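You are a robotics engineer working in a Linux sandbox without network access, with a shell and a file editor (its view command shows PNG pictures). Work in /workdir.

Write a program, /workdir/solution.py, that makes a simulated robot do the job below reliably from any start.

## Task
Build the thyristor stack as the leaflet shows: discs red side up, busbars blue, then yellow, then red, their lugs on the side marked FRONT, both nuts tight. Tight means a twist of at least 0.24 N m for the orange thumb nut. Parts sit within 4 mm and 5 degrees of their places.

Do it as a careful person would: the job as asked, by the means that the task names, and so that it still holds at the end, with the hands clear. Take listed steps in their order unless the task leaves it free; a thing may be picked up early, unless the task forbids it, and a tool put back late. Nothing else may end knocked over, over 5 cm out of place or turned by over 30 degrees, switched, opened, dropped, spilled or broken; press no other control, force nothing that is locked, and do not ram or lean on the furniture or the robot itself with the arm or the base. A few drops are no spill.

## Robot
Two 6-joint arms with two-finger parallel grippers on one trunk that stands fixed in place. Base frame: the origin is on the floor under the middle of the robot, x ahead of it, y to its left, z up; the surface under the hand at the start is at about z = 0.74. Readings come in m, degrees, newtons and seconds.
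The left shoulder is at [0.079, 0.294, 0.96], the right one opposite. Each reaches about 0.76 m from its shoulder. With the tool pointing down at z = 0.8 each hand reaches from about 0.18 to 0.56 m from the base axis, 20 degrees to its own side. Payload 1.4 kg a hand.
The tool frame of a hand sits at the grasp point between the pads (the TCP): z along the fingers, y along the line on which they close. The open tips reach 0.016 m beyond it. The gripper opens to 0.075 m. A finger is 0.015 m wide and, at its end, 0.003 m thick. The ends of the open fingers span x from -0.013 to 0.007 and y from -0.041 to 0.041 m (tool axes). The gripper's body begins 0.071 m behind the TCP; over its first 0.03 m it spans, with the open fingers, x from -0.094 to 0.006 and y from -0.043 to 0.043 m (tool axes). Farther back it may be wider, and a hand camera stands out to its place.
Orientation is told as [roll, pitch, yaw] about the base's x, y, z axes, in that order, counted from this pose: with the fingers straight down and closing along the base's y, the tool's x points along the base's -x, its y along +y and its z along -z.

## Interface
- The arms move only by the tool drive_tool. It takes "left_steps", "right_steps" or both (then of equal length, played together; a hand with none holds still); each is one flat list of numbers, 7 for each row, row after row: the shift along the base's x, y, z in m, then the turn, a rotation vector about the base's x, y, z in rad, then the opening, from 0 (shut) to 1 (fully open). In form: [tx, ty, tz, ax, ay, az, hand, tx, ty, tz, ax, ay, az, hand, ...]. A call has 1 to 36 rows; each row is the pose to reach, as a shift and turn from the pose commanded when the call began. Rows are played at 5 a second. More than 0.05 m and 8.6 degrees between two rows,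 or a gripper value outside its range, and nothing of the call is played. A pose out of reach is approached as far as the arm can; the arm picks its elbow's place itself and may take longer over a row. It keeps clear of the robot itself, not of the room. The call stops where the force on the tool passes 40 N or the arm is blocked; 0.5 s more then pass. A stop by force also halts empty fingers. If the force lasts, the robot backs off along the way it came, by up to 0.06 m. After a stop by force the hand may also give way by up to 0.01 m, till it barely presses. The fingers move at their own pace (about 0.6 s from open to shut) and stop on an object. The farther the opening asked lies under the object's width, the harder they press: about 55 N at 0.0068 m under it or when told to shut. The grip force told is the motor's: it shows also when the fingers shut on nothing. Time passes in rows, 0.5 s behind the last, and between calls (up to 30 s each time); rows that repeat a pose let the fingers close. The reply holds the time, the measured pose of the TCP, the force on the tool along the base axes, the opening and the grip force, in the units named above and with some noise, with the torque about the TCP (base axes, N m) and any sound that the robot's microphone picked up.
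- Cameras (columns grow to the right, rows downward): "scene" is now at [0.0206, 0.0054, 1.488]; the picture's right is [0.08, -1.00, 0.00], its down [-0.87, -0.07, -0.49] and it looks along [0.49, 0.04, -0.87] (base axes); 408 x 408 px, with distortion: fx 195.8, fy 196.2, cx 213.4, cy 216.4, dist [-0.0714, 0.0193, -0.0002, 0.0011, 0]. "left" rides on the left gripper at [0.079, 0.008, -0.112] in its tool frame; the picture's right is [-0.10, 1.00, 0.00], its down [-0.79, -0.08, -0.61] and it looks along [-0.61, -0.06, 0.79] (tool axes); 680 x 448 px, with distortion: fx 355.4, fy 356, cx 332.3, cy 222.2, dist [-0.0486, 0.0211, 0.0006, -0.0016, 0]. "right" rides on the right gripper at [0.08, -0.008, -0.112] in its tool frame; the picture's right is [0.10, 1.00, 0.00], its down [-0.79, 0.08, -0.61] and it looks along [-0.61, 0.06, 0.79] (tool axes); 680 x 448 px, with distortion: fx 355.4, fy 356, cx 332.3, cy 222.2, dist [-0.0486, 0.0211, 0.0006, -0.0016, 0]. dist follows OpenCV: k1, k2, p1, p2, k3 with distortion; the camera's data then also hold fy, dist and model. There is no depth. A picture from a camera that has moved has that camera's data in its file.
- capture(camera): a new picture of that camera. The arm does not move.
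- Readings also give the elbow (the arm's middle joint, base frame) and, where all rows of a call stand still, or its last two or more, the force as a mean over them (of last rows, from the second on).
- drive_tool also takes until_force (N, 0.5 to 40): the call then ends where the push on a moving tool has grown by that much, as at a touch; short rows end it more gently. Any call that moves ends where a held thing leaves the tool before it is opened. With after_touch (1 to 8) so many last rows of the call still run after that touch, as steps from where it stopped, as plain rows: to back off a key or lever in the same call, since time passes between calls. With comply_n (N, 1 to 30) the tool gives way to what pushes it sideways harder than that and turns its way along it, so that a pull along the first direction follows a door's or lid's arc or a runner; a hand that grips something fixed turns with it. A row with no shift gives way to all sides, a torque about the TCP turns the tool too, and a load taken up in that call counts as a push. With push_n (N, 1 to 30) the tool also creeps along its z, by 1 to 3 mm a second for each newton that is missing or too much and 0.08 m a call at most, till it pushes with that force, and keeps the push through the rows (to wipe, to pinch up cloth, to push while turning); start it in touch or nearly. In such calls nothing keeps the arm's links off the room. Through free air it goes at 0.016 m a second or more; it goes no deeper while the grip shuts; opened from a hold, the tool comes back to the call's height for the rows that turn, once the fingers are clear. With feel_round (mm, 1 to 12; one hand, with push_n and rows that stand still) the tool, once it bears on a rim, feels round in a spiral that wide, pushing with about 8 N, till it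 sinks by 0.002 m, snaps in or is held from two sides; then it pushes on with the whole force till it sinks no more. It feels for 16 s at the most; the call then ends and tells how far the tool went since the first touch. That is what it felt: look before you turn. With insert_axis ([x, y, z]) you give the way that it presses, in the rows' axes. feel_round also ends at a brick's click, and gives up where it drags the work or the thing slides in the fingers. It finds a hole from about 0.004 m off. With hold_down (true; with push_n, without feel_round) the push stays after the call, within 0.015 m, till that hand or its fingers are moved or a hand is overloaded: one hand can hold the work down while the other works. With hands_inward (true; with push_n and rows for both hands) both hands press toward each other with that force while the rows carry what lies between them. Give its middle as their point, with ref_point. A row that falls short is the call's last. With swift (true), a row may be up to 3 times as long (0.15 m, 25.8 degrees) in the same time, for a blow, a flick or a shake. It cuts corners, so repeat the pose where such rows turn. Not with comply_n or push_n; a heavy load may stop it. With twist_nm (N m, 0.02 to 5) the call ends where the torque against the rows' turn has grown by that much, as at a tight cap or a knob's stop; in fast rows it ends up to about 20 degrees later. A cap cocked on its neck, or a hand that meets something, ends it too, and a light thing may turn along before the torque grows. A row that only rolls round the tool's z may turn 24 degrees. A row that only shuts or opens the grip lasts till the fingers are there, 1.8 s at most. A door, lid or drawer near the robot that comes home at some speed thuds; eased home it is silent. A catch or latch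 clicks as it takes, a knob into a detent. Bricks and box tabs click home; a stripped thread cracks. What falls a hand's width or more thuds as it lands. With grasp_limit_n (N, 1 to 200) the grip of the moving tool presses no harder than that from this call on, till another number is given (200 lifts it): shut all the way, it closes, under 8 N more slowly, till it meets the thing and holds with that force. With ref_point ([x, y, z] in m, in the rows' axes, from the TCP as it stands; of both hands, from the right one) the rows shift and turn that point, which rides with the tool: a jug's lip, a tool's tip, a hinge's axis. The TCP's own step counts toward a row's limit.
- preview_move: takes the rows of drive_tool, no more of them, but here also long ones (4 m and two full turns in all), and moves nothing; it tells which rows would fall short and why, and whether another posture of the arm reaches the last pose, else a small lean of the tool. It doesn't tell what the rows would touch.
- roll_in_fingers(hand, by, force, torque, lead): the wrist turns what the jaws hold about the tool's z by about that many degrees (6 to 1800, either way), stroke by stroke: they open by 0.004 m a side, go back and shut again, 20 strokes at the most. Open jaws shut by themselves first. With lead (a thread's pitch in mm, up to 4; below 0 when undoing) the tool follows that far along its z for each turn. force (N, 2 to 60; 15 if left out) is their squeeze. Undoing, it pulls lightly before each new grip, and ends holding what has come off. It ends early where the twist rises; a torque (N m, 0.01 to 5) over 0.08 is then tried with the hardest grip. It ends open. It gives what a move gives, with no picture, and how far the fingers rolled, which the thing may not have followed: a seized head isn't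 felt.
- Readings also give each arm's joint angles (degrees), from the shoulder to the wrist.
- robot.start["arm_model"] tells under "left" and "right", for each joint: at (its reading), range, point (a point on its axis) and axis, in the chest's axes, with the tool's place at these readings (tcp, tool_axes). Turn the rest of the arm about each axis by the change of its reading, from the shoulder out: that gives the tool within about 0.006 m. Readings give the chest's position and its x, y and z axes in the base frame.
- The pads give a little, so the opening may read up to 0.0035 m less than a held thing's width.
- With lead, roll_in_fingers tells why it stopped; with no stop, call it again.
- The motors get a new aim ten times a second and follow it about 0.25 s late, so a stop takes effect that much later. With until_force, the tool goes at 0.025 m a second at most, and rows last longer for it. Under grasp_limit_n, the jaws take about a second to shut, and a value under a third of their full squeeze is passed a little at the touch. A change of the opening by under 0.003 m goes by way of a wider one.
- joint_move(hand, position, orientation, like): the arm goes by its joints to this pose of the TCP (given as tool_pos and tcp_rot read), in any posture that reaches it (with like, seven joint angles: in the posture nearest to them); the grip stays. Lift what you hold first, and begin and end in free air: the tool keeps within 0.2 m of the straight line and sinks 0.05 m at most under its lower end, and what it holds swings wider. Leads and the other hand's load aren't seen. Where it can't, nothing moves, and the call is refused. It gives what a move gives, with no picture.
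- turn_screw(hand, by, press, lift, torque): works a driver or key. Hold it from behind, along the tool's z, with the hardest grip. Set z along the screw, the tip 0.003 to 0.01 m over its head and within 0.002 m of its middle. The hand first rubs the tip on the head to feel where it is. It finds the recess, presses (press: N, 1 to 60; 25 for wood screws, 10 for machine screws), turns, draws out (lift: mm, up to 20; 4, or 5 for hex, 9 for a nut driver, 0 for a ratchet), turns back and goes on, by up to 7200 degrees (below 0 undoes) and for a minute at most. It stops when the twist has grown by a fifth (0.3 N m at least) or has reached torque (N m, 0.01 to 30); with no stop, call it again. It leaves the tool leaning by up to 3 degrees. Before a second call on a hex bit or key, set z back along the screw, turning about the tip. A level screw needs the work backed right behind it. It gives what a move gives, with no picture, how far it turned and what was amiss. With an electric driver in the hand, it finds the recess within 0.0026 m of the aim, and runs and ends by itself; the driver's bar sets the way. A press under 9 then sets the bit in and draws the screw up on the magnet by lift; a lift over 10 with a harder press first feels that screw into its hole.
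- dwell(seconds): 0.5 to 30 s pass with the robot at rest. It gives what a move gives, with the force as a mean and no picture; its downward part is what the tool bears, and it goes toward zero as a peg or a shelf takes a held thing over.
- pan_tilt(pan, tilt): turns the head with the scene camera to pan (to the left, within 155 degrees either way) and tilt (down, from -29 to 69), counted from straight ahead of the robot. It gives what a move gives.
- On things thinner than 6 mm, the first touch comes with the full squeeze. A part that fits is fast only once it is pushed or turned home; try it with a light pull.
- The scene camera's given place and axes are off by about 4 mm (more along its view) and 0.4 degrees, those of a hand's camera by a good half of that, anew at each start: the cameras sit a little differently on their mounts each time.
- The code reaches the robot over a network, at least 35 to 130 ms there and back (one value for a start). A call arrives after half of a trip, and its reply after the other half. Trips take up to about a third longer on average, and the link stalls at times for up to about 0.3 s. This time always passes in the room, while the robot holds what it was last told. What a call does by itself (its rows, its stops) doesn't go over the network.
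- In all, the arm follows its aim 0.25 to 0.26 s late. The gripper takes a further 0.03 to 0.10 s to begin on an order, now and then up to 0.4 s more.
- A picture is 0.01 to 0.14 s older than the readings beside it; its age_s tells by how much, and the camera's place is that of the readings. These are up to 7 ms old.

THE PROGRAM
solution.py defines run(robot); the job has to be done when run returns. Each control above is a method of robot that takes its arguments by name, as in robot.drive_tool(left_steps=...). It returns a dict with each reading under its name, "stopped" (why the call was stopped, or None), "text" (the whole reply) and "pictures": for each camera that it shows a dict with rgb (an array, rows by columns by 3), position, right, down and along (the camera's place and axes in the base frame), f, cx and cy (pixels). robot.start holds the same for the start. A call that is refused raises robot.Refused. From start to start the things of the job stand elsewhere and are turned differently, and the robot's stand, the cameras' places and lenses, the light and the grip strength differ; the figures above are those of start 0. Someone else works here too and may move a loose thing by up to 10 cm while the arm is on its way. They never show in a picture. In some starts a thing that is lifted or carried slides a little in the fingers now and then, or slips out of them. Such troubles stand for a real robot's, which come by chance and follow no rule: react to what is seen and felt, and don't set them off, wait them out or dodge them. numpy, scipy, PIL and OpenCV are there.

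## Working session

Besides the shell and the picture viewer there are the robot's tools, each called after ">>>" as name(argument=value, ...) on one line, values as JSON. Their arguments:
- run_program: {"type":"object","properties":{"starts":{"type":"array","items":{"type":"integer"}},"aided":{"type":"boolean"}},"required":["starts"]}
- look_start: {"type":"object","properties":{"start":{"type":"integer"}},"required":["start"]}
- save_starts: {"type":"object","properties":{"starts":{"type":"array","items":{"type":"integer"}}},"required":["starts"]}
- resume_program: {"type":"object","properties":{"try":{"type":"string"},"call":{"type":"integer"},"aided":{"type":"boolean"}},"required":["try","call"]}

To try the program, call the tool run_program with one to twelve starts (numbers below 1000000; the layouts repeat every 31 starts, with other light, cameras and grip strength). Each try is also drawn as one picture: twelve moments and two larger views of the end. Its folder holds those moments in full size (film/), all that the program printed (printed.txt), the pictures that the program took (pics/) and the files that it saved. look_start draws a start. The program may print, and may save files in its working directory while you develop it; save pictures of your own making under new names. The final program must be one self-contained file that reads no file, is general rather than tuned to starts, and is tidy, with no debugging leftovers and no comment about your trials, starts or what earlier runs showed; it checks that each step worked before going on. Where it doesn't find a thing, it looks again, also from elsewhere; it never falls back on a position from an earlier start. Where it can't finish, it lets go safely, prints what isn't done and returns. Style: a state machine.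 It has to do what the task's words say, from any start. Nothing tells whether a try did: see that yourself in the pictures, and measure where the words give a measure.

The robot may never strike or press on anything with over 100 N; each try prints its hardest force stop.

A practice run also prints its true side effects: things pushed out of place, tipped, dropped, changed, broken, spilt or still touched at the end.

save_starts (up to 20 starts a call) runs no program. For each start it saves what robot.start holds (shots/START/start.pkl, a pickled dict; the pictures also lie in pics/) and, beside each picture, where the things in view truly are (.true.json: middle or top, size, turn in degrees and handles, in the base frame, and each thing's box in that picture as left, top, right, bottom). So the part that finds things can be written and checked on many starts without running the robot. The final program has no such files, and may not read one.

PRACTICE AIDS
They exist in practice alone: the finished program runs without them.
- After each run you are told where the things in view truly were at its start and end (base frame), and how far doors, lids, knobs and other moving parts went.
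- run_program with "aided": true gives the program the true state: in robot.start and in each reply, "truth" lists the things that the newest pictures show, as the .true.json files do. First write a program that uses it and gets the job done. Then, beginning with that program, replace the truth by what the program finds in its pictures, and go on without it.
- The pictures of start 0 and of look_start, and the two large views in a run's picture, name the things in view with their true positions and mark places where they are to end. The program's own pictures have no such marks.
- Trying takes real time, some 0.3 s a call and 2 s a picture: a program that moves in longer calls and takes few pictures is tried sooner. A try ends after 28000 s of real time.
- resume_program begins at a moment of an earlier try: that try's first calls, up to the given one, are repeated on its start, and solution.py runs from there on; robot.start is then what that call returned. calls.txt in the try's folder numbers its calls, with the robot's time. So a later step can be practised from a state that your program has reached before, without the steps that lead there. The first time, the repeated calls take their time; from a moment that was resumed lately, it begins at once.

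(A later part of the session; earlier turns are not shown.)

```bash
cd /workdir; cat src/a_geometry.py src/b_shapes.py src/c_belief.py
```

```text
from collections import namedtuple
from contextlib import suppress
from functools import cached_property

import cv2
import numpy as np
from scipy import ndimage
from scipy.sparse.csgraph import dijkstra
from scipy.spatial import ConvexHull, cKDTree
from scipy.spatial.transform import Rotation

MM, DEG = 1e-3, np.pi / 180
EX, EY, EZ = np.eye(3)
TABLE = 0.74


class Trouble(Exception):
    """A step did not work out."""


# ---------------------------------------------------------------- rigid motions

def shift(x=0.0, y=0.0, z=0.0):
    x, y, z = np.broadcast_arrays(x, y, z)
    T = np.tile(np.eye(4), x.shape + (1, 1))
    T[..., :3, 3] = np.stack([x, y, z], -1)
    return T


def turn(axis, angle):
    """Turn about the x (0), y (1) or z (2) axis."""
    i, j = (axis + 1) % 3, (axis + 2) % 3
    T = np.tile(np.eye(4), np.shape(angle) + (1, 1))
    T[..., i, i] = T[..., j, j] = np.cos(angle)
    T[..., j, i] = np.sin(angle)
    T[..., i, j] = -np.sin(angle)
    return T


def inv(T):
    out = T.copy()
    out[..., :3, :3] = T[..., :3, :3].swapaxes(-1, -2)
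    out[..., :3, 3:] = -out[..., :3, :3] @ T[..., :3, 3:]
    return out


def carry(T, points):
    return points @ T[..., :3, :3].swapaxes(-1, -2) + T[..., None, :3, 3]


def nudge(x):
    """The motion of a shift and a rotation vector."""
    x = np.asarray(x, float)
    T = shift(x[..., 0], x[..., 1], x[..., 2])
    T[..., :3, :3] = Rotation.from_rotvec(x[..., 3:]).as_matrix()
    return T


def step_between(A, B):
    """Shift and rotation vector from A to B, in the axes that both are given in."""
    spin = Rotation.from_matrix(B[..., :3, :3] @ A[..., :3, :3].swapaxes(-1, -2))
    return np.concatenate([B[..., :3, 3] - A[..., :3, 3], spin.as_rotvec()], -1)


def stepped(A, step):
    T = nudge(step)
    T[..., :3, :3] = T[..., :3, :3] @ A[..., :3, :3]
    T[..., :3, 3] += A[..., :3, 3]
    return T


def between(A, B, count):
    return stepped(A, np.linspace(0, 1, count + 1)[1:, None] * step_between(A, B))


def adjoint(T):
    R, p = T[:3, :3], T[:3, 3]
    return np.block([[R, np.cross(p, R.T).T], [np.zeros((3, 3)), R]])


def norm(v):
    return np.linalg.norm(v, axis=-1)


def yaw_of(T):
    return np.arctan2(T[..., 1, 0], T[..., 0, 0])


def wrap(angle, period=2 * np.pi):
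    return (angle + period / 2) % period - period / 2


def grid(*axes):
    """All combinations of the given values, as one flat array for each axis."""
    return [a.ravel() for a in np.meshgrid(*axes, indexing='ij')]


def spread(xy, z, tilt, yaw):
    """Standard deviations of a pose, from mm and degrees."""
    return np.array([xy * MM, xy * MM, z * MM, tilt * DEG, tilt * DEG, yaw * DEG])


DOWN = turn(1, np.pi)


def tool_axes(heading, lean, roll=0.0):
    """The tool pointing down, leant forward along its heading, rolled about its fingers."""
    return turn(2, heading) @ turn(1, -np.asarray(lean)) @ turn(2, roll) @ DOWN


# ---------------------------------------------------------------- convex solids

FACES = 14


def solid(corners):
    """Half-spaces (normal, offset) of the hull of some points, padded to one length."""
    planes = np.unique(ConvexHull(corners).equations.round(7), axis=0) * [1, 1, 1, -1]
    return planes[np.arange(FACES) % len(planes)]


def box_corners(low, high):
    return np.stack(grid(*zip(low, high)), 1).astype(float)


def moved_solids(T, solids):
    normals = solids[..., :3] @ T[:3, :3].T
    return np.concatenate([normals, solids[..., 3:] + normals @ T[:3, 3:]], -1)


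def hidden(eye, points, solids):
    """Which points lie behind one of the solids."""
    if not len(solids) or not len(points):
        return np.zeros(len(points), bool)
    rays = points - eye
    slope = (rays @ solids[..., :3].reshape(-1, 3).T).reshape(len(rays), -1, FACES)
    t = (solids[..., 3] - solids[..., :3] @ eye - 0.3 * MM) / (slope + 1e-12)
    enter = np.where(slope < 0, t, 0).max(2)
    leave = np.where(slope < 0, 9, t).min(2)
    return (enter < np.minimum(leave, 1 - MM / norm(rays)[:, None])).any(1)


def box_distance(points, low, high):
    out = np.maximum(low - points, points - high)
    return norm(np.maximum(out, 0)) + np.minimum(out.max(-1), 0)


class Field:
    """Distance to a union of convex hulls, looked up in a grid."""

    def __init__(self, hulls, cell, pad=0.036):
        corners = np.vstack(hulls)
        self.cell, self.low = cell, corners.min(0) - pad
        self.size = np.ceil((corners.max(0) + pad - self.low) / cell).astype(int) + 1
        x, y, z = np.ix_(*[self.low[k] + cell * np.arange(self.size[k]) for k in range(3)])
        free = np.ones(self.size, bool)
        for hull in hulls:
            free &= np.any([a * x + b * y + c * z > d + cell / 2
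                            for a, b, c, d in ConvexHull(hull).equations * [1, 1, 1, -1]], 0)
        distance = ndimage.distance_transform_edt(free) - ndimage.distance_transform_edt(~free)
        self.values = (distance * cell).astype(np.float32)

    def __call__(self, points):
        index = np.clip(((points - self.low) / self.cell + 0.5).astype(np.int32), 0, self.size - 1)
        return self.values[index[..., 0], index[..., 1], index[..., 2]]


# ---------------------------------------------------------------- the parts, drawn in mm

ROD_X, ROD_TOP = 42 * MM, 188 * MM
HOLES = np.array([[-ROD_X, 0, 0], [ROD_X, 0, 0]])
CLUMP = 15 * MM
PAD = np.array([[1, 0, 13]]) * MM
TIP = np.array([[-5, 0, 16], [6, 0, 16]]) * MM
LEANS = (0, 10, 20, 28, 35, 40, 44, 48, 52, 56)

# Two shades of each colour against the mat: the logarithms of red to green, of blue to green and of the brightness.
COLOURS = {'mat': [(0.0, 0.0, 0.1), (0.07, 0.0, -0.6)], 'black': [(0.3, 0.08, -0.2), (0.28, 0.11, -1.3)],
           'grey': [(0.3, 0.07, 0.3), (0.33, 0.04, 0.9)], 'slate': [(0.0, 0.26, 0.0), (0.03, 0.27, -0.8)],
           'blue': [(-0.1, 0.62, -0.3), (-0.4, 0.72, -0.8)], 'yellow': [(0.52, -1.0, 0.0), (0.52, -1.7, -0.6)],
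           'red': [(1.0, -0.1, -0.3), (1.55, -0.1, -0.7)], 'orange': [(0.76, -0.6, 0.15), (0.88, -1.05, -0.2)],
           'copper': [(0.72, -0.33, 0.5), (0.83, -0.42, -0.2)], 'brown': [(0.55, -0.05, -0.2), (0.7, -0.17, -0.6)],
           'brass': [(0.38, -0.45, 0.15), (0.35, -0.6, -0.4)], 'wood': [(0.52, -0.26, 0.45), (0.57, -0.31, 0.0)]}
MAT, BLACK = 0, 1


def around(count):
    a = (np.arange(count) + 0.5) * 2 * np.pi / count
    return np.c_[np.cos(a), np.sin(a), 0 * a]


def spaced(low, high, gap):
    return np.linspace(low, high, int(np.ceil((high - low) / gap)) + 1)


class Shape:
    """Edges and coloured spots to see a thing by; hulls and skin points to keep clear of it."""

    def __init__(self, name, height, symmetry, weight):
        self.name, self.height, self.symmetry, self.weight = name, height * MM, symmetry, weight
        self.edges, self.drums, self.spots, self.hulls, self.skin, self.grips = [], [], [], [], [], []
        self.slabs, self.pinches, self.rests = [], [], [(np.eye(4), spread(50, 0.2, 0.15, 40))]

    def edge(self, point, along, first, second, dark, outline_only):
        self.edges.append(np.r_[np.multiply(point, MM), along, first, second, dark, outline_only])

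    def line(self, a, b, face, out, count):
        for point in np.linspace(a, b, count + 2)[1:-1]:
            self.edge(point, np.subtract(b, a) / norm(np.subtract(b, a)), face, out, 0 * EZ, False)

    def circle(self, x, z, radius, up, out, count, outline_only=False, dark=0):
        for e in around(count):
            self.edge([x, 0, z] + radius * e, np.cross(EZ, e), up * EZ, out * e, dark * e, outline_only)

    def box(self, low, high, counts=(0, 0, 0), outline_only=False):
        ends, axes = np.array([low, high], float), np.eye(3)
        self.hulls.append(box_corners(low, high) * MM)
        points = np.stack(grid(*[spaced(a, b, 5) for a, b in zip(low, high)]), 1)
        self.skin.append(points[(points[:, None] == ends).any((1, 2))] * MM)
        for k, count in enumerate(counts):
            i, j = (k + 1) % 3, (k + 2) % 3
            for a, b, t in zip(*grid([0, 1], [0, 1], (np.arange(count) + 0.5) / max(count, 1))):
                point = np.zeros(3)
                point[[i, j, k]] = ends[a, i], ends[b, j], low[k] + t * (high[k] - low[k])
                self.edge(point, axes[k], axes[i] * (2 * a - 1), axes[j] * (2 * b - 1), 0 * EZ, outline_only)

    def drum(self, x, radius, low, high, sides=0, dark=0):
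        rims = [[x, 0, z] + radius * around(12) for z in (low, high)]
        self.hulls.append(np.vstack(rims) * MM)
        self.skin += [([x, 0, z] + radius * around(int(radius * 1.3) + 2)) * MM for z in spaced(low, high, 5)]
        self.skin += [([x, 0, high] + r * around(int(r) + 1)) * MM for r in spaced(0, radius, 6)]
        for t in (np.arange(sides) + 0.5) / max(sides, 1):
            self.drums.append([x * MM, 0, (low + t * (high - low)) * MM, radius * MM, dark])

    def ring(self, z):
        for radius, out in ((19.4, 1), (17.0, -1)):
            self.circle(0, z + 3, radius, 1, out, 18, True, -out)
            self.circle(0, z, radius, -1, out, 18, True, -out)
        self.skin.append((18.5 * around(24) + [0, 0, z + 3]) * MM)

    def holes(self, low, high, radius, dark):
        for x in (-42, 42):
            self.circle(x, high, radius, 1, -1, 10, not dark, -dark)
            self.circle(x, low, radius, -1, -1, 10, not dark, -dark)

    def paint(self, colour, points, normal=EZ):
        points = np.stack(grid(*points), 1) if isinstance(points, tuple) else points
        self.spots.append(np.c_[points * MM, np.broadcast_to(normal, points.shape),
                                np.full(len(points), list(COLOURS).index(colour))])

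    def grip(self, width, x, y, low, heading, leans, cost=0.0):
        """Ways to pinch the thing on the upright line through (x, y), with the fingertips down to a height."""
        for lean in leans:
            T = tool_axes(heading * DEG, lean * DEG)
            T[:3, 3] = np.array([x, y, 0]) * MM - carry(T, PAD)[0]
            T[2, 3] = low * MM - carry(T, TIP)[:, 2].min() + T[2, 3]
            self.grips.append((T, width * MM, cost + abs(lean) / 40))

    def pinch(self, width, point, axis):
        """Ways to pinch the thing, however it lies, along one of its axes through a point; the deepest first."""
        along = (turn(2, np.pi / 2), np.eye(4), turn(0, np.pi / 2))[axis]
        depths, pitches = grid([8 * MM, 4 * MM, 0], np.arange(0, 360, 6) * DEG)
        T = shift(*np.multiply(point, MM)) @ along @ turn(1, pitches) @ shift(*(np.outer(depths, EZ) - PAD).T)
        self.pinches.append((T, width * MM, 1 - depths / depths.max()))

    def tumbles(self, safe_tilt, *rolls):
        """After a fall it may lie askew on something, or rolled about its x axis. From a safe tilt it falls upright."""
        self.safe_tilt = safe_tilt * DEG
        for T in turn(0, np.array((0,) + rolls) * DEG):
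            self.rests.append((shift(z=6 * MM - carry(T, np.vstack(self.hulls))[:, 2].min()) @ T, spread(50, 9, 14, 40)))

    def finish(self):
        count = int(round(2 * np.pi / (self.symmetry or 10 * DEG)))
        self.twins = turn(2, np.arange(count) * 2 * np.pi / count)
        self.edges, self.drums = np.array(self.edges), np.array(self.drums).reshape(-1, 5)
        self.spots, self.corners = np.vstack(self.spots), np.vstack(self.hulls)
        self.solids = np.array([solid(hull) for hull in self.hulls])
        self.middle = (self.corners.min(0) + self.corners.max(0)) / 2
        self.radius = norm(self.corners - self.middle).max()
        return self

    @cached_property
    def field(self):
        return Field(self.hulls, 1.5 * MM)

    @cached_property
    def clumps(self):
        skin = np.vstack(self.skin)
        cells = np.unique(np.floor((skin - self.middle) / CLUMP + 0.5), axis=0, return_inverse=True)[1].ravel()
        clumps = [skin[cells == k] for k in range(cells.max() + 1)]
        return np.array([clump[np.linspace(0, len(clump) - 1, 16).round().astype(int)] for clump in clumps])

    def outline(self, eye):
        """Edge points that face an eye: their places, their directions and their darker sides."""
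        E = self.edges
        view = eye - E[:, :3]
        view /= norm(view)[:, None]
        a, b = (view * E[:, 6:9]).sum(1), (view * E[:, 9:12]).sum(1)
        sharp = np.where(E[:, 12:15].any(1), a > 0.15, (a > 0) | (b > 0))
        found = [E[np.where(E[:, 15] > 0, (a > 0) ^ (b > 0), sharp)][:, [0, 1, 2, 3, 4, 5, 12, 13, 14]]]
        centre, radius, dark = self.drums[:, :3], self.drums[:, 3:4], self.drums[:, 4:]
        toward = (eye - centre) * [1, 1, 0]
        cosine = np.minimum(radius / norm(toward)[:, None], 0.99)
        toward /= norm(toward)[:, None]
        for side in (1, -1):
            out = toward * cosine + side * np.cross(EZ, toward) * np.sqrt(1 - cosine ** 2)
            found.append(np.c_[centre + radius * out, 0 * out + EZ, out * dark])
        return np.vstack(found)


def mat_shape(half, viewers):
    """The mat on the bench. A side that none of the viewers stands before may have a wall."""
    s = Shape('mat', 0, 2 * np.pi, 0.0)
    s.hulls.append(box_corners(np.r_[-half, -0.04], np.r_[half, -0.01]))
    s.paint('mat', ([0], [0], [0]))
    for k, angle in enumerate(np.arange(4) * np.pi / 2):
        side, out, along = turn(2, angle), half[k % 2], half[1 - k % 2]
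        if (viewers @ side[:3, 0]).max() > out:
            s.line(*carry(side, np.array([[out, -along, 0], [out, along, 0]])) / MM, EZ, side[:3, 0], 40)
        else:
            s.slabs.append((side, np.array([out, -1.5, -1]), np.array([2, 1.5, 2])))
    return s.finish()


def leaflet_shape():
    s = Shape('leaflet', 265, 2 * np.pi, 0.0)
    face = shift(y=-96.5 * MM) @ turn(0, -20 * DEG)

    def on_face(across, up):
        return carry(face, np.stack(grid(across, [0], up), 1) * MM) / MM

    s.hulls.append(np.vstack([on_face([-210, 210], [0, 282]), [[-210, 96.5, 0], [210, 96.5, 0]]]) * MM)
    s.slabs.append((face, np.array([-0.21, 0, 0]), np.array([0.21, 0.1, 0.285])))
    s.line(*on_face([-210, 210], [0]), -face[:3, 1], -EZ, 30)
    for x in (-210, 210):
        s.line(*on_face([x], [0, 282]), -face[:3, 1], np.sign(x) * EX, 16)
    s.paint('grey', np.vstack([on_face(spaced(-200, 200, 20), [8, 60]), on_face([-202, 202], spaced(20, 120, 20))]))
    s.paint('mat', np.vstack([np.stack(grid(spaced(-200, 200, 20), [-106], [0]), 1),
                              np.stack(grid([-222, 222], spaced(-100, -60, 10), [0]), 1)]))
    return s.finish()


def foot_shape():
    s = Shape('foot', 15.5, np.pi, 12.0)
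    s.box((-65, -37.5, 0), (65, 37.5, 15.5), (12, 7, 1))
    s.ring(15.5)
    for x in (-42, 42):
        s.drum(x, 5.1, 15.5, 162, sides=20, dark=-1)
        s.drum(x, 3.8, 165, 187, sides=4)
        s.circle(x, 15.5, 5.1, -1, 1, 10, True, -1)
    s.paint('slate', (spaced(-59, 59, 17), [-31, -22, 22, 31], [15.5]))
    return s.finish()


def rest_shape():
    s = Shape('busbar rest', 10, np.pi, 1.0)
    for x in (-43, 43):
        s.box((x - 11, -125, 0), (x + 11, 125, 10), (3, 20, 0))
        s.paint('wood', ([x - 5, x + 5], spaced(-121, 121, 16), [10]))
        s.paint('mat', ([x - 5, x + 5], [-145, -137, 137, 145], [0]))
    for y in (-60, 60):
        s.box((-32, y - 6, 0), (32, y + 6, 4), (6, 0, 0), True)
        s.paint('wood', (spaced(-24, 24, 12), [y], [4]))
    return s.finish()


def block_shape():
    s = Shape('cooling block', 22, np.pi, 2.5)
    s.box((-55, -28, 0), (55, 28, 22), (12, 7, 0))
    s.ring(22)
    s.holes(0, 22, 6.5, 1)
    s.paint('grey', (spaced(-50, 50, 20), [-23, 23], [22]))
    s.paint('grey', ([-50, -28, 0, 28, 50], [-10, 10], [22]))
    s.paint('grey', (spaced(-50, 50, 20), [-23, -11, 11, 23], [0]), -EZ)
    for x in (-48, -42, -34, -24, -12, 0, 15, 30):
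        s.grip(56, x, 0, 4, 0, (-20, -10) + LEANS, abs(x) / 15)
    for side in (-1, 1):
        s.paint('grey', (spaced(-50, 50, 25), [28 * side], [2, 20]), side * EY)
        s.paint('grey', ([55 * side], [-10, 10], [6, 16]), side * EX)
        s.pinch(22, (34, 16 * side, 11), 2)
    for x in (0, 38):
        s.pinch(56, (x, 0, 11), 1)
    s.tumbles(60, 180, 90)
    return s.finish()


def insulator_shape():
    s = Shape('insulator', 18, 0, 0.4)
    s.drum(0, 20.9, 4.3, 13.5, sides=3)
    s.drum(0, 15.5, 0, 18)
    for up, body, boss in ((1, 13.5, 18), (-1, 4.3, 0)):
        s.circle(0, body, 20.8, up, 1, 24, up < 0)
        s.circle(0, boss, 15.5, up, 1, 20, up < 0)
        s.paint('brown', np.vstack([18 * around(10) + body * EZ, 8 * around(5) + boss * EZ]), up * EZ)
    s.paint('brown', 21 * around(10) + 9 * EZ, around(10))
    s.grip(42, 0, 0, 2.5, 0, (-20, -12) + LEANS[:-1])
    s.grip(42, 0, 0, 6, 0, (56, 61, 63))
    s.pinch(42, (0, 0, 9), 1)
    s.tumbles(65, 45, 90)
    return s.finish()


def disc_shape():
    s = Shape('disc', 20, 0, 1.2)
    s.drum(0, 23.5, 6, 16, sides=3)
    s.drum(0, 25, 4, 6)
    s.drum(0, 15.5, 0, 20)
    s.circle(0, 16, 23.4, 1, 1, 24)
    s.circle(0, 4, 25, -1, 1, 24, True)
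    s.paint('red', 20.5 * around(14) + 16 * EZ)
    for up, boss in ((1, 20), (-1, 0)):
        s.circle(0, boss, 15.5, up, 1, 20, up < 0)
        s.paint('grey', 9 * around(7) + boss * EZ, up * EZ)
    s.paint('grey', 20.5 * around(14) + 4 * EZ, -EZ)
    s.paint('grey', 23.5 * around(10) + 11 * EZ, around(10))
    s.grip(50, 0, 0, 2.5, 0, (-20, -12) + LEANS + (60, 63, 66, 69))
    s.pinch(50, (0, 0, 6), 1)
    s.tumbles(65, 180, 45, 95, 135)
    return s.finish()


def busbar_shape(colour, x):
    s = Shape(colour + ' busbar', 3, 2 * np.pi, 1.0)
    s.rests = [(shift(z=7 * MM), spread(50, 5, 7, 40))]
    s.box((-53.7, -14.4, 0), (53.7, 14.4, 3), (12, 4, 0), True)
    s.box((x - 9, -50, 0), (x + 9, -14.4, 3), (0, 4, 0), True)
    s.box((x - 9, -50, 0), (x + 9, -46.5, 24), (4, 0, 4), True)
    s.holes(0, 3, 7.1, 0)
    for z, up in ((3, EZ), (0, -EZ)):
        s.paint(colour, ([x - 5, x + 5], [-42, -36], [z]), up)
        s.paint('copper', (spaced(-49, 49, 14), [-10, 10], [z]), up)
        s.paint('copper', ([x], [-20, -26], [z]), up)
    for y, out in ((-50, -EY), (-46.5, EY)):
        s.paint(colour, ([x - 5, x + 5], [y], [6, 15]), out)
    for heading in (90, -90):
        s.grip(18, x, -48, 3, heading, LEANS)
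    for heading in (0, 180):
        s.grip(3.5, x, -48.2, 7, heading, LEANS[:7], 1)
    s.pinch(18, (x, -48, 11), 0)
    for end in (-44, 44):
        s.pinch(29, (end, 0, 1.5), 1)
    s.tumbles(76, -161, 90, -60)
    return s.finish()


def bar_shape():
    s = Shape('clamp bar', 10, np.pi, 2.5)
    s.box((-58, -15, 0), (58, 15, 10), (12, 4, 1))
    s.holes(0, 10, 4.5, 1)
    for z, up in ((10, EZ), (0, -EZ)):
        s.paint('brass', (spaced(-53, 53, 12), [-10, 10], [z]), up)
    for side in (-1, 1):
        s.paint('brass', (spaced(-50, 50, 25), [15 * side], [5]), side * EY)
    for x in (-50, -35, -20, 0, 20):
        s.grip(30, x, 0, 1.5, 0, (-20, -10) + LEANS, abs(x) / 15)
    s.pinch(30, (25, 0, 5), 1)
    s.pinch(10, (20, 0, 5), 2)
    s.tumbles(62, 90)
    return s.finish()


def nut_shape():
    s = Shape('thumb nut', 20, 0, 0.2)
    s.drum(0, 15.7, 6, 20, sides=4)
    s.drum(0, 8, 0, 6)
    s.circle(0, 20, 15.6, 1, 1, 24, True)
    s.circle(0, 6, 15.6, -1, 1, 24, True)
    s.circle(0, 20, 4.1, 1, -1, 8, False, -1)
    for z, up in ((20, EZ), (6, -EZ)):
        s.paint('orange', 12 * around(10) + z * EZ, up)
    s.paint('orange', 15 * around(10) + 13 * EZ, around(10))
    s.grip(31, 0, 0, 5, 0, LEANS)
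    s.grip(31, 0, 0, 7, 0, (56, 60, 64))
    s.pinch(31, (0, 0, 13), 1)
    s.tumbles(28, 180, 38, 90)
    return s.finish()


# ---------------------------------------------------------------- the gripper, drawn in mm

FULL_OPENING = 0.075
FINGER_OUTLINE = np.array([[9.0, 16.6, -41.1], [7.2, 7.0, -13.5], [6.3, 2.7, 15.4], [5.0, 0.4, 15.9],
                           [-6.1, -0.1, 14.1], [-31.6, 0.6, -17.1]]) * MM
CAMERA_MIDDLE = np.array([0.087, 0, -0.122])


def slices(*rows):
    """A piece of a finger from its cuts: (z, far x, near x, thickness)."""
    return np.vstack([box_corners((far, 0, z), (near, thick, z)) for z, far, near, thick in rows]) * MM


class Gripper:
    FINGER = [slices((16, -5, 6, 3), (-12, -30, 7, 7)), slices((-12, -30, 7, 7), (-38, -60, 8, 17)),
              slices((-38, -60, 8, 17), (-51, -95, 8, 19), (-58, -95, 8, 21), (-72, -95, 8, 25))]

    def __init__(self, side):
        camera = shift(*CAMERA_MIDDLE + 0.008 * side * EY) @ turn(2, 5.8 * side * DEG) @ turn(1, -38 * DEG)
        self.body = [box_corners((-94, -44, -101), (6, 44, -70)) * MM,
                     np.vstack([[-44, 0, z] + 33 * around(12) for z in (-101, -190)]) * MM,
                     carry(camera, box_corners((-13.5,) * 3, (13.5,) * 3) * MM),
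                     carry(camera, box_corners((-5,) * 3, (5,) * 3) * MM)]
        self.body[3] = np.vstack([self.body[3], box_corners((-20, -5, -133), (-20, 5, -117)) * MM])
        self.finger_field, self.body_field = Field(self.FINGER, MM), Field(self.body, 2 * MM)
        self.finger_solids = np.array([solid(hull) for hull in self.FINGER])
        self.body_solids = np.array([solid(hull) for hull in self.body])

    def distance(self, points, opening, tips):
        """Distance of points from the gripper, with a discount on what lies at the fingertips."""
        folded = np.stack([points[..., 0], abs(points[..., 1]) - opening / 2, points[..., 2]], -1)
        discount = tips * np.clip(points[..., 2] / TIP[0, 2], 0, 1)
        return np.minimum(self.finger_field(folded) + discount, self.body_field(points))

    def corners(self, opening):
        finger = np.unique(np.vstack(self.FINGER), axis=0) + opening / 2 * EY
        return np.vstack([finger, finger * [1, -1, 1]]), np.vstack(self.body[:3])

    def solids(self, opening, own_eye):
        finger = moved_solids(shift(y=opening / 2), self.finger_solids)
        out = np.concatenate([finger, finger * [1, -1, 1, 1], self.body_solids[:2 if own_eye else 4]])
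        return out + [0, 0, 0, (1.5 if own_eye else 4) * MM]


# ---------------------------------------------------------------- what the robot believes

def variance(sigma):
    """From standard deviations, or from a matrix with one independent error in each column."""
    return np.diag(sigma ** 2) if sigma.ndim == 1 else sigma @ sigma.T


class Belief:
    """One Kalman filter over the errors of the arms, the cameras and all things."""

    def __init__(self):
        self.frames, self.cov = [], np.zeros((0, 0))

    def add(self, frame, sigma):
        frame.slot = slice(len(self.cov), len(self.cov) + len(sigma))
        self.frames.append(frame)
        self.cov = np.pad(self.cov, (0, len(sigma)))
        self.loosen(frame, sigma)

    def loosen(self, frame, sigma):
        self.cov[frame.slot, frame.slot] += variance(sigma)

    def put(self, frame, T, sigma, parent=None):
        """Forget where a frame was: it is now at T in its parent."""
        frame.T, frame.parent = nudge(step_between(np.eye(4), T)), parent
        self.cov[frame.slot] = self.cov[:, frame.slot] = 0
        self.loosen(frame, sigma)

    def saved(self):
        return self.cov.copy(), [dict(vars(frame)) for frame in self.frames]

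    def restore(self, saved):
        self.cov = saved[0].copy()
        for frame, values in zip(self.frames, saved[1]):
            vars(frame).update(values)

    def link(self, frame, other=None):
        """How the errors move a frame against another, in the frame's own axes."""
        J = frame.jacobian(len(self.cov))
        if other is not None:
            J = J - other.jacobian(len(self.cov))
        return adjoint(inv(frame.world())) @ J

    def doubt(self, frame, other=None):
        H = self.link(frame, other)
        return H @ self.cov @ H.T

    def learn(self, frame, other, weight, pull, floor):
        """Take in a sighting, given as the normal equations of the frame's relative pose."""
        soften = np.linalg.inv(np.eye(6) + weight @ variance(floor))
        weight, pull = soften @ weight, soften @ pull
        H = self.link(frame, other)
        cross = self.cov @ H.T
        gain = cross @ np.linalg.inv(np.eye(6) + weight @ H @ cross)
        self.cov -= gain @ weight @ cross.T
        self.cov = (self.cov + self.cov.T) / 2
        change = gain @ pull
        for each in self.frames:
            each.correct(change[each.slot])


class Frame:
    """An uncertain pose in a parent frame, or in the room."""

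    def __init__(self, belief, T, sigma, parent=None):
        self.T, self.parent = T, parent
        belief.add(self, sigma)

    def world(self):
        return self.T if self.parent is None else self.parent.world() @ self.T

    def jacobian(self, size):
        J = np.zeros((6, size)) if self.parent is None else self.parent.jacobian(size)
        J[:, self.slot] = adjoint(self.world())
        return J

    def correct(self, change):
        self.T = self.T @ nudge(change)


SHOULDER_OUT, UPPER_ARM, FOREARM, WRIST_LINK = 0.02, 0.264, 0.2522, 0.074
FOREARM_RISE = 13.76 * DEG
WRIST_TO_TCP = shift(0.1663, 0, -0.0441) @ turn(1, np.pi / 2)
JOINT_AXES = [2, 1, 1, 1, 2, 0]
JOINT_LOW = np.array([-140, -88, 0, -88, -88, -118]) * DEG
JOINT_HIGH = np.array([140, 118, 161, 88, 88, 118]) * DEG


def chain(q):
    """Frames of the six joints and the tool for yaw, shoulder, bend, pitch, side and roll."""
    links = [shift(), shift(SHOULDER_OUT), shift(z=UPPER_ARM) @ turn(1, -np.pi / 2),
             shift(FOREARM) @ turn(1, FOREARM_RISE), shift(WRIST_LINK), shift()]
    frames = [np.eye(4)]
    for k, link in enumerate(links):
        frames.append(frames[-1] @ link @ turn(JOINT_AXES[k], q[..., k]))
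    return np.stack(frames[1:] + [frames[-1] @ WRIST_TO_TCP], -3)


def unchain(T):
    """Joint angles for a tool pose, elbow up. Out of reach, the bend is zero."""
    W = T @ inv(WRIST_TO_TCP)
    yaw = np.arctan2(W[..., 1, 3], W[..., 0, 3])
    M = turn(2, -yaw) @ W
    pitch = wrap(np.arctan2(-M[..., 2, 0], M[..., 0, 0]) - np.pi / 2) + np.pi / 2
    out = M[..., 0, 3] - SHOULDER_OUT - WRIST_LINK * np.cos(pitch)
    up = M[..., 2, 3] + WRIST_LINK * np.sin(pitch)
    cosine = (out ** 2 + up ** 2 - UPPER_ARM ** 2 - FOREARM ** 2) / (2 * UPPER_ARM * FOREARM)
    bend = np.arccos(np.clip(cosine, -1, 1))
    rise = np.arctan2(up, out) + np.arctan2(FOREARM * np.sin(bend), UPPER_ARM + FOREARM * np.cos(bend))
    return np.stack([yaw, np.pi / 2 - rise, bend, pitch + rise - bend - FOREARM_RISE,
                     np.arcsin(np.clip(M[..., 1, 0], -1, 1)), np.arctan2(-M[..., 1, 2], M[..., 1, 1])], -1)


def joint_lines(frames):
    axes = np.stack([frames[..., k, :3, axis] for k, axis in enumerate(JOINT_AXES)], -2)
    return frames[..., :6, :3, 3], axes


def weight_torque(frames, point, first=6):
    """Torque of one newton of weight at a point on each joint before it."""
    places, axes = joint_lines(frames)
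    return -np.cross(axes, point[..., None, :] - places)[..., 2] * (np.arange(6) < first)


class Hand:
    """Where a tool truly is: the joints have offsets, give under load and have some play."""

    OFFSET = np.array([1.5, 2, 2, 3, 3, 3]) * DEG
    GIVE = np.array([0, 0.06, 0.1, 0.5, 0.5, 0.5]) * DEG
    PLAY = np.array([0.06, 0.05, 0.06, 0.12, 0.12, 0.15]) * DEG

    def __init__(self, belief, place):
        self.belief, self.place = belief, place
        self.base = Frame(belief, place, spread(2, 2, 0.3, 0.3))
        self.error, self.q, self.load = np.zeros(18), np.zeros(6), 0.0
        belief.add(self, np.r_[self.OFFSET, self.GIVE, self.PLAY])

    def torque(self, q):
        F = chain(q)
        return (weight_torque(F, F[..., 2, :3, 3], 2) * 13 + weight_torque(F, F[..., 3, :3, 3], 3) * 10
                + weight_torque(F, carry(F[..., 6, :, :], np.array([[-0.044, 0, -0.11]]))[..., 0, :]) * 9
                + weight_torque(F, F[..., 6, :3, 3]) * self.load)

    def offset(self, q):
        return self.error[:6] + self.error[6:12] * self.torque(q) + self.error[12:]

    def frames(self, q):
        return self.base.T @ chain(q + self.offset(q))

    def world(self):
        return self.frames(self.q)[6]

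    def joints(self, T, margin=3 * DEG, bend=14 * DEG):
        """Joint readings that bring the tool to T, and whether the arm can take them."""
        true = unchain(inv(self.base.T) @ T)
        q = true - self.offset(true - self.offset(true))
        ok = ((q > JOINT_LOW + margin) & (q < JOINT_HIGH - margin)).all(-1)
        return q, ok & (np.minimum(q[..., 2], true[..., 2]) > bend)

    def read(self, T):
        q = unchain(inv(self.place) @ T)
        keep = np.exp(-abs(q - self.q) / (3 * DEG) - 0.02)
        self.q = q
        self.error[12:] *= keep
        cov, play = self.belief.cov, slice(self.slot.stop - 6, self.slot.stop)
        cov[play] *= keep[:, None]
        cov[:, play] *= keep
        cov[play, play] += np.diag((1 - keep ** 2) * self.PLAY ** 2)

    def jacobian(self, size):
        J = self.base.jacobian(size)
        places, axes = joint_lines(self.frames(self.q))
        screws = np.vstack([np.cross(places, axes).T, axes.T])
        J[:, self.slot] = np.hstack([screws, screws * self.torque(self.q), screws])
        return J

    def correct(self, change):
        self.error = self.error + change
```

```bash
cd /workdir; cat src/d_vision.py src/e_room.py
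```

```text
# ---------------------------------------------------------------- pictures

def camera_pose(picture):
    u, _, vt = np.linalg.svd(np.c_[picture['right'], picture['down'], picture['along']])
    T = shift(*picture['position'])
    T[:3, :3] = u @ vt
    return T


def sample(image, uv):
    flat = uv.reshape(-1, uv.shape[-2], 2).astype(np.float32)
    values = np.concatenate([cv2.remap(image, part, None, cv2.INTER_LINEAR, borderMode=cv2.BORDER_REPLICATE)
                             for part in np.array_split(flat, len(flat) // 30000 + 1)])
    return values.reshape(uv.shape[:-1] + image.shape[2:])


class Picture:
    def __init__(self, data):
        self.rgb = np.asarray(data['rgb'], np.float32)
        self.size = np.array(self.rgb.shape[1::-1])
        self.focal = np.array([data['f'], data.get('fy', data['f'])])
        self.centre = np.array([data['cx'], data['cy']])
        self.lens = np.array(data.get('dist', np.zeros(5)), float)
        self.smooth = cv2.GaussianBlur(self.rgb, (0, 0), 0.7)
        level = np.median(self.smooth, (0, 1)) + 15
        image = self.smooth * (90 / np.sqrt(level * level.mean())).astype(np.float32)
        self.gx, self.gy = cv2.Scharr(image, -1, 1, 0) / 32, cv2.Scharr(image, -1, 0, 1) / 32
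        xx, yy, xy = (cv2.GaussianBlur((a * b).sum(2), (0, 0), 1.5)
                      for a, b in ((self.gx, self.gx), (self.gy, self.gy), (self.gx, self.gy)))
        self.grain = np.dstack([xx - yy, 2 * xy]) / (xx + yy + 6)[..., None]

    def project(self, points):
        """Pixels of points that are given in the camera's axes."""
        depth = np.maximum(points[..., 2], 1e-3)
        x, y = points[..., 0] / depth, points[..., 1] / depth
        r = np.minimum(x * x + y * y, 2.5)
        k1, k2, p1, p2 = self.lens[:4]
        g = 1 + k1 * r + k2 * r * r
        return np.stack([x * g + 2 * p1 * x * y + p2 * (r + 2 * x * x),
                         y * g + p1 * (r + 2 * y * y) + 2 * p2 * x * y], -1) * self.focal + self.centre

    def onto(self, eye, pixels, height):
        """Where the rays of some pixels come down to a height; far off where they never do."""
        rays = np.c_[(pixels - self.centre) / self.focal, np.ones(len(pixels))]
        for _ in range(4):
            rays[:, :2] += (pixels - self.project(rays)) / self.focal
        rays = rays @ eye[:3, :3].T
        return eye[:3, 3] + rays * ((height - eye[2, 3]) / np.minimum(rays[:, 2], -1e-3))[:, None]

    @cached_property
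    def labels(self):
        """The colour of each pixel. The mat is the common tint that is greener than another common one."""
        logs = np.log(self.smooth + 4)
        tints = np.dstack([logs[..., 0] - logs[..., 1], logs[..., 2] - logs[..., 1], logs.mean(2)]).reshape(-1, 3)
        counts, bins, _ = np.histogram2d(*tints[::5, :2].T, 200, [[-2, 2]] * 2)
        counts = ndimage.gaussian_filter(counts, 1.5)
        peak = np.unravel_index((counts * np.roll(counts, (-15, -4), (0, 1))).argmax(), counts.shape)
        mat = tints[norm(tints[:, :2] - bins[list(peak)] - 0.01) < 0.08]
        tints = (tints - np.r_[np.median(mat[:, :2], 0), np.percentile(mat[:, 2], 60)]) * [1, 1, 0.2]
        shades = np.vstack([np.linspace(*ends, 3) for ends in COLOURS.values()]) * [1, 1, 0.2]
        return (((shades ** 2).sum(1) - 2 * tints @ shades.T).argmin(1) // 3).reshape(self.rgb.shape[:2])

    def labels_without(self, hulls):
        """The labels, with some colours blacked out over each of some hulls that are given in the camera's axes."""
        labels = self.labels.copy()
        for hull, colours in hulls:
            points = np.linspace(hull[:, None], hull, 9).reshape(-1, 3)
            points = points[points[:, 2] > 0.02]
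            if len(points):
                outline = cv2.convexHull(self.project(points).round().astype(np.int32))
                covered = cv2.fillConvexPoly(np.zeros(labels.shape, np.uint8), outline, 1) > 0
                labels[covered] = np.where(np.isin(labels[covered], colours), BLACK, labels[covered])
        return labels

    def likeness(self, shape, T, labels):
        """How well the colours fit a shape at each of the poses T. Black may hide anything."""
        points, colours = carry(T, shape.spots[:, :3]), shape.spots[:, 6]
        facing = (shape.spots[:, 3:6] @ T[:, :3, :3].swapaxes(1, 2) * points).sum(2) < -0.15 * norm(points)
        u, v = np.clip(self.project(points).round().astype(int) + 1, 0, self.size + 1).transpose(2, 0, 1)
        seen = np.pad(labels, 1, constant_values=BLACK)[v, u]
        match = ((seen == colours) + 0.45 * (seen == BLACK)) * facing
        kinds = colours[:, None] == np.unique(colours)
        weights = np.sqrt(facing @ kinds.astype(float)) + 1e-6
        return (match @ kinds / weights).sum(1) / weights.sum(1)

    def candidates(self, shape, rest, sigma, eye, labels, allowed, averted=np.pi):
        """The likeness and the pose of the best few places for a thing that rests about so over the bench.

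        Its corners must lie at allowed points, and its front must not be averted from the eye by more than an angle.
        """
        random, count = np.random.default_rng(0), 2500
        base = box_corners(shape.corners.min(0), shape.corners.max(0))[::2]
        spots = shape.spots[shape.spots[:, 3:6] @ rest[2, :3] > 0.2]
        pixels = np.argwhere(labels[::2, ::2] == spots[0, 6])[:, ::-1] * 2
        pixels = pixels[allowed(self.onto(eye, pixels, TABLE + carry(rest, spots[:, :3])[:, 2].mean()))]
        if len(pixels) < 6:
            return []
        T = turn(2, random.uniform(-np.pi, np.pi, count)) @ shift(z=TABLE) @ rest
        marks = carry(T, random.choice(spots[spots[:, 6] == spots[0, 6]], (count, 1))[..., :3])[:, 0]
        T[:, :3, 3] += self.onto(eye, random.choice(pixels, count), marks[:, 2]) - marks
        stride = np.where(sigma * [0, 0, 1, 1, 1, 0] > 0, sigma / 4, spread(5 + 40 * shape.radius, 0, 0, 8))
        for scale, keep in ((1.5, 24), (1, 16), (0.5, 8), (0.25, 6), (0, 3)):
            scores = self.likeness(shape, inv(eye) @ T, labels) - ~allowed(carry(T, base)).all(1)
            scores -= abs(wrap(np.arctan2(*(eye - T)[:, 1::-1, 3].T) + np.pi / 2 - yaw_of(T))) > averted
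            marks, best = carry(T, HOLES if shape.symmetry else np.outer([0, shape.height], EZ)), []
            while len(best) < keep and scores.max() > -1:
                best.append((scores.max(), T[scores.argmax()]))
                scores[norm(marks - marks[scores.argmax()]).mean(1) < 10 * MM] = -1
            steps = random.normal(size=(600, 6)) * stride * scale
            steps[:len(best)] = 0
            T = stepped(np.array([pose for _, pose in best])[np.arange(600) % len(best)], steps)
        return best

    def shows(self, points, blockers):
        uv = self.project(points)
        ok = (uv > 3).all(1) & (uv < self.size - 4).all(1) & (points[:, 2] > 0.03)
        ok[ok] = ~hidden(np.zeros(3), points[ok], blockers)
        return ok

    def across(self, points, along, dark):
        """Pixels of edge points, the normals of the edges there, and which way is darker."""
        uv = self.project(points)
        tangent = self.project(points + 1e-4 * along) - uv
        normal = tangent[..., ::-1] * [-1, 1] / (norm(tangent)[..., None] + 1e-12)
        return uv, normal, np.sign(((self.project(points + 1e-4 * dark) - uv) * normal).sum(-1))

    def edge_offsets(self, uv, normal, darker, span):
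        """How far along each normal the likeliest edge lies, and whether there is one."""
        steps = np.arange(-span, span + 0.01, 0.5)
        line = uv[:, None] + steps[:, None] * normal[:, None]
        gx, gy = sample(self.gx, line), sample(self.gy, line)
        nx, ny = normal[:, 0, None, None], normal[:, 1, None, None]
        slope = gx * nx + gy * ny
        strength = norm(slope)
        peak = np.zeros(strength.shape, bool)
        peak[:, 1:-1] = (strength[:, 1:-1] >= strength[:, :-2]) & (strength[:, 1:-1] > strength[:, 2:])
        peak &= (norm(gy * nx - gx * ny) < 0.6 * strength) & (strength > 2) & (darker[:, None] * slope.sum(2) <= 0)
        score = peak * np.sqrt(np.minimum(strength, 14)) * np.exp(-(steps / span) ** 2)
        rows, best = np.arange(len(uv)), score.argmax(1)
        found, best = score[rows, best] > 0, np.clip(best, 1, len(steps) - 2)
        a, b, c = (strength[rows, best + k] for k in (-1, 0, 1))
        return found * (steps[best] + 0.25 * (a - c) / np.minimum(a - 2 * b + c, -1e-6)), found

    def facing_edges(self, shape, T, blockers):
        edges = shape.outline(inv(T)[:3, 3])
        return edges[self.shows(carry(T, edges[:, :3]), np.concatenate([blockers, moved_solids(T, shape.solids)]))]

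    def sweep(self, shape, T, doubt, blockers, keep=4):
        """The poses near T whose edges best follow the grain of the picture."""
        edges = self.facing_edges(shape, T, blockers)
        if len(edges) < 8:
            return [T]
        edges, random = edges[::len(edges) // 60 + 1], np.random.default_rng(0)
        values, axes = np.linalg.eigh(doubt)
        best = np.zeros((1, 6))
        for scale, count in ((1.1, 2000), (0.3, 800), (0.15, 400)):
            x = best[np.arange(count) % len(best)]
            x[len(best):] += scale * (random.normal(size=(count - len(best), 6)) * np.sqrt(abs(values))) @ axes.T
            poses = T @ nudge(x)
            uv = self.project(carry(poses, edges[:, :3]))
            t = self.project(carry(poses, edges[:, :3] + 1e-4 * edges[:, 3:6])) - uv
            twice = np.stack([t[..., 1] ** 2 - t[..., 0] ** 2, -2 * t[..., 0] * t[..., 1]], -1)
            score = (sample(self.grain, uv) * twice / (norm(twice)[..., None] + 1e-12)).sum(2).mean(1)
            chosen = []
            while len(chosen) < 12 and score.max() > -1:
                chosen.append(score.argmax())
                score[norm(uv[:, ::6] - uv[chosen[-1], ::6]).mean(1) < 3] = -1
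            best = x[chosen]
        return list(T @ nudge(best[:keep]))


class Fit:
    """A shape laid onto the edges of a picture, starting from a guess."""

    def __init__(self, picture, shape, expected, doubt, blockers, guess=None, spans=(5, 4, 3, 2.5, 2)):
        self.share, self.count, self.surprise, self.T = 0.0, 0, np.inf, expected
        prior = np.linalg.inv(doubt + np.diag(spread(0.1, 0.1, 0.1, 0.1) ** 2))
        x = np.zeros(6) if guess is None else step_between(np.eye(4), inv(expected) @ guess)
        for round_, span in enumerate(spans):
            T = expected @ nudge(x)
            if round_ % 2 == 0:
                edges = picture.facing_edges(shape, T, blockers)
            if len(edges) < 8:
                return
            points, R = carry(T, edges[:, :3]), T[:3, :3]
            uv, normal, darker = picture.across(points, edges[:, 3:6] @ R.T, edges[:, 6:] @ R.T)
            offset, found = picture.edge_offsets(uv, normal, darker, span)
            slope = ((picture.project(points + 1e-5 * R.T[:, None]) - uv) * normal).sum(2).T / 1e-5
            J, dx = np.c_[slope, np.cross(edges[:, :3], slope)], np.zeros(6)
            for scale in (0.6, 0.45, 0.35, 0.35):
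                w = found / (1 + ((offset - J @ dx) / (scale * span)) ** 2) ** 2 / 0.6 ** 2
                self.weight = (J.T * w) @ J
                self.pull = self.weight @ x + (J.T * w) @ offset
                dx = np.linalg.solve(self.weight + prior, self.pull) - x
            x = x + dx
        self.matched = found & (abs(offset - J @ dx) < 1)
        self.T, self.edges, self.surprise = expected @ nudge(x), edges, x @ prior @ x
        self.share, self.count = self.matched.mean(), len(edges)


def best_fit(picture, shape, expected, doubt, blockers, guess=None):
    """Fit from the expected pose; sweep for better beginnings when that is not clearly right."""
    fits = [Fit(picture, shape, expected, doubt, blockers, guess)]
    blur = np.sqrt(np.trace(doubt[:3, :3])) * picture.focal[0] / norm(expected[:3, 3])
    if blur > 5 or (blur > 2.5 and fits[0].share < 0.7):
        starts = picture.sweep(shape, expected if guess is None else guess, doubt, blockers)
        fits += [Fit(picture, shape, expected, doubt, blockers, start) for start in starts]
    return max(fits, key=lambda fit: fit.share * np.sqrt(fit.count) - 0.02 * min(fit.surprise, 100))


class Fingers:
    """The outline of the open fingers, as their own camera sees it."""

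    solids = np.zeros((0, FACES, 4))

    def __init__(self, opening):
        rows = []
        for a, b, count in zip(FINGER_OUTLINE, FINGER_OUTLINE[1:], (8, 10, 2, 5, 12)):
            inward = np.array([-0.004, 0.003, -0.008]) - (a + b) / 2
            for t in np.arange(1, count + 1) / (count + 1):
                rows.append(np.r_[a + t * (b - a) + opening / 2 * EY, (b - a) / norm(b - a), inward / norm(inward)])
        self.rows = np.vstack([rows, np.array(rows) * np.tile([1, -1, 1], 3)])

    def outline(self, eye):
        return self.rows


# ---------------------------------------------------------------- keeping clear of things

FAR, NOWHERE, BATCH = 20 * MM, -9.0, 100
BARE, UNSEEN, ODD = 0, 1, 3
TRUNK = np.eye(4), np.array([-0.3, -0.5, 0]), np.array([0.165, 0.5, 0.95])
HAND_BALLS = np.array([[0, 25, -5, 27], [0, -25, -5, 27], [-25, 25, -42, 40], [-25, -25, -42, 40], [-45, 0, -85, 68],
                       [-44, 0, -140, 38], [-44, 0, -180, 38], [87, 0, -122, 30], [35, 0, -125, 25]]) * MM
WRIST_BALLS = np.array([[74, 0, 0, 40], [74, 0, 45, 42], [74, 0, 78, 42], [25, 0, 38, 42]]) * MM
ARM_RADII = np.r_[WRIST_BALLS[:, 3], np.array([45, 45, 48, 50, 55]) * MM]
BALL_RADII = np.r_[HAND_BALLS[:, 3], ARM_RADII]


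class Thing(Frame):
    """A shape at an uncertain place. One that is lost lies far below the spot where it was last known."""

    def __init__(self, belief, shape):
        super().__init__(belief, shift(0.45, 0, NOWHERE) @ turn(2, -np.pi / 2), np.zeros(6))
        self.shape, self.slack, self.met, self.in_doubt = shape, None, False, False

    def lost(self):
        return self.world()[2, 3] < 0

    def middle(self):
        return carry(self.world(), self.shape.middle[None])[0]

    def askew(self):
        T = self.world()
        return T[2, 2] < np.cos(5 * DEG) or T[2, 3] > TABLE + 5 * MM

    def free(self, sigma):
        """Errors of a pose, from those in upright axes, less the turn that a round thing does not show."""
        upright = inv(self.world())
        upright[:3, 3] = 0
        return adjoint(upright) * sigma * np.c_[[1, 1, 1, 1, 1, self.shape.symmetry > 0]]


def balls(frames):
    """Middles of the balls that cover a hand, its wrist and its forearm."""
    elbow, wrist = frames[..., 2:3, :3, 3], frames[..., 3:4, :3, 3]
    forearm = wrist + np.linspace(0, 1, 5)[:, None] * (elbow - wrist)
    return np.concatenate([carry(frames[..., 6, :, :], HAND_BALLS[:, :3]),
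                           carry(frames[..., 3, :, :], WRIST_BALLS[:, :3]), forearm], -2)


def nearest(distance, T, things):
    """How near a body at each of the poses T comes to the things, up to FAR."""
    least = np.full(len(T), FAR)
    if things and len(T):
        clumps = np.concatenate([carry(thing.world(), thing.shape.clumps) for thing in things])
        for first in range(0, len(T), BATCH):
            V = inv(T[first:first + BATCH])
            pose, clump = np.nonzero(distance(carry(V, clumps.mean(1))) < FAR + CLUMP)
            np.minimum.at(least, first + pose, distance(carry(V[pose], clumps[clump])).min(1, initial=FAR))
    return least


class Room:
    """The things, the mat that they lie on, and what stands round it."""

    def __init__(self, belief, shapes, shoulders):
        self.belief, self.shoulders = belief, shoulders
        self.things = [Thing(belief, shape) for shape in shapes]
        self.mat, self.leaflet = Thing(belief, None), Thing(belief, leaflet_shape())
        self.patches = self.worth = self.visits = np.zeros(0)
        self.thought_away = []

    def others(self, *left_out):
        return [thing for thing in self.things if thing not in [*left_out, *self.thought_away] and not thing.lost()]

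    def lost(self):
        return [thing for thing in self.things if thing.lost() and thing.parent is None]

    def lose(self, thing):
        self.belief.put(thing, shift(z=NOWHERE) @ thing.world(), np.zeros(6))
        self.search_anew()

    def search_anew(self):
        """Each patch of the bench near the arms is worth a look; more, near where a thing was last known."""
        half = self.mat.shape.corners.max(0) - 20 * MM
        points = carry(self.mat.T, np.stack(grid(*[spaced(-end, end, 25 * MM) for end in half[:2]], [0]), 1))
        card = moved_solids(self.leaflet.T, self.leaflet.shape.solids)
        self.patches = points[self.within_reach(points, 0.8) & ~hidden(self.shoulders.mean(0), points + 0.01 * EZ, card)]
        self.worth, self.visits = np.full(len(self.patches), UNSEEN), np.zeros(len(self.patches))
        for thing in self.lost():
            if thing.met:
                self.worth[norm((self.patches - thing.middle())[:, :2]) < 0.07] = ODD

    def looks_owed(self):
        return np.maximum(self.worth - self.visits, 0)

    def within_reach(self, points, reach):
        return norm(points[..., None, :2] - self.shoulders[:, :2]).min(-1) < reach

    def inside(self, points):
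        """How far points lie within the edges of the bench."""
        return (self.mat.shape.corners.max(0) - abs(carry(inv(self.mat.T), points)))[..., :2].min(-1)

    def over_bench(self, points):
        """Distance of points from the bench top."""
        half = self.mat.shape.corners.max(0)[:2] + 8 * MM
        return box_distance(carry(inv(self.mat.T), points), np.r_[-half, -0.1], np.r_[half, 0])

    def margin(self, shape, T):
        """How far a thing at the poses T lies within the edges of the bench."""
        return self.inside(carry(T, shape.corners)).min(-1)

    def from_walls(self, points):
        slabs = [(thing.T @ T, low, high) for thing in (self.mat, self.leaflet) for T, low, high in thing.shape.slabs]
        return np.min([box_distance(carry(inv(T), points), low, high) for T, low, high in slabs + [TRUNK]], 0)

    def gap(self, arm, q, opening, things, tips=0.0):
        """Clearance of an arm in the postures q. Its fingertips may come nearer by tips."""
        frames = arm.hand.frames(q)
        T, links = frames[:, 6], balls(frames)[:, len(HAND_BALLS):]
        fingers, body = (carry(T, points) for points in arm.gripper.corners(opening))
        gaps = [nearest(lambda points: arm.gripper.distance(points, opening, tips), T, things),
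                self.over_bench(fingers).min(1) * (1 + 1.5 * tips / MM), self.over_bench(body).min(1),
                self.from_walls(np.concatenate([fingers, body], 1)).min(1),
                (self.from_walls(links) - ARM_RADII).min(1)]
        for thing in things:
            if thing.shape.radius > 0.1:
                points = carry(thing.world(), thing.shape.clumps[::3, 0])
                gaps.append((norm(links[:, :, None] - points) - ARM_RADII[:, None]).min((1, 2)))
        return np.min(gaps, 0)

    def gap_of(self, shape, T, things):
        """Clearance of a thing at the poses T from other things and the walls."""
        return np.minimum(nearest(shape.field, T, things), self.from_walls(carry(T, shape.corners)).min(1))


def apart(own, other):
    """Clearance between the balls of one arm in many postures and those of the other in some."""
    gaps = norm(own[:, None, :, None] - other[None, :, None]) - BALL_RADII[:, None] - BALL_RADII
    return gaps.min((1, 2, 3))
```

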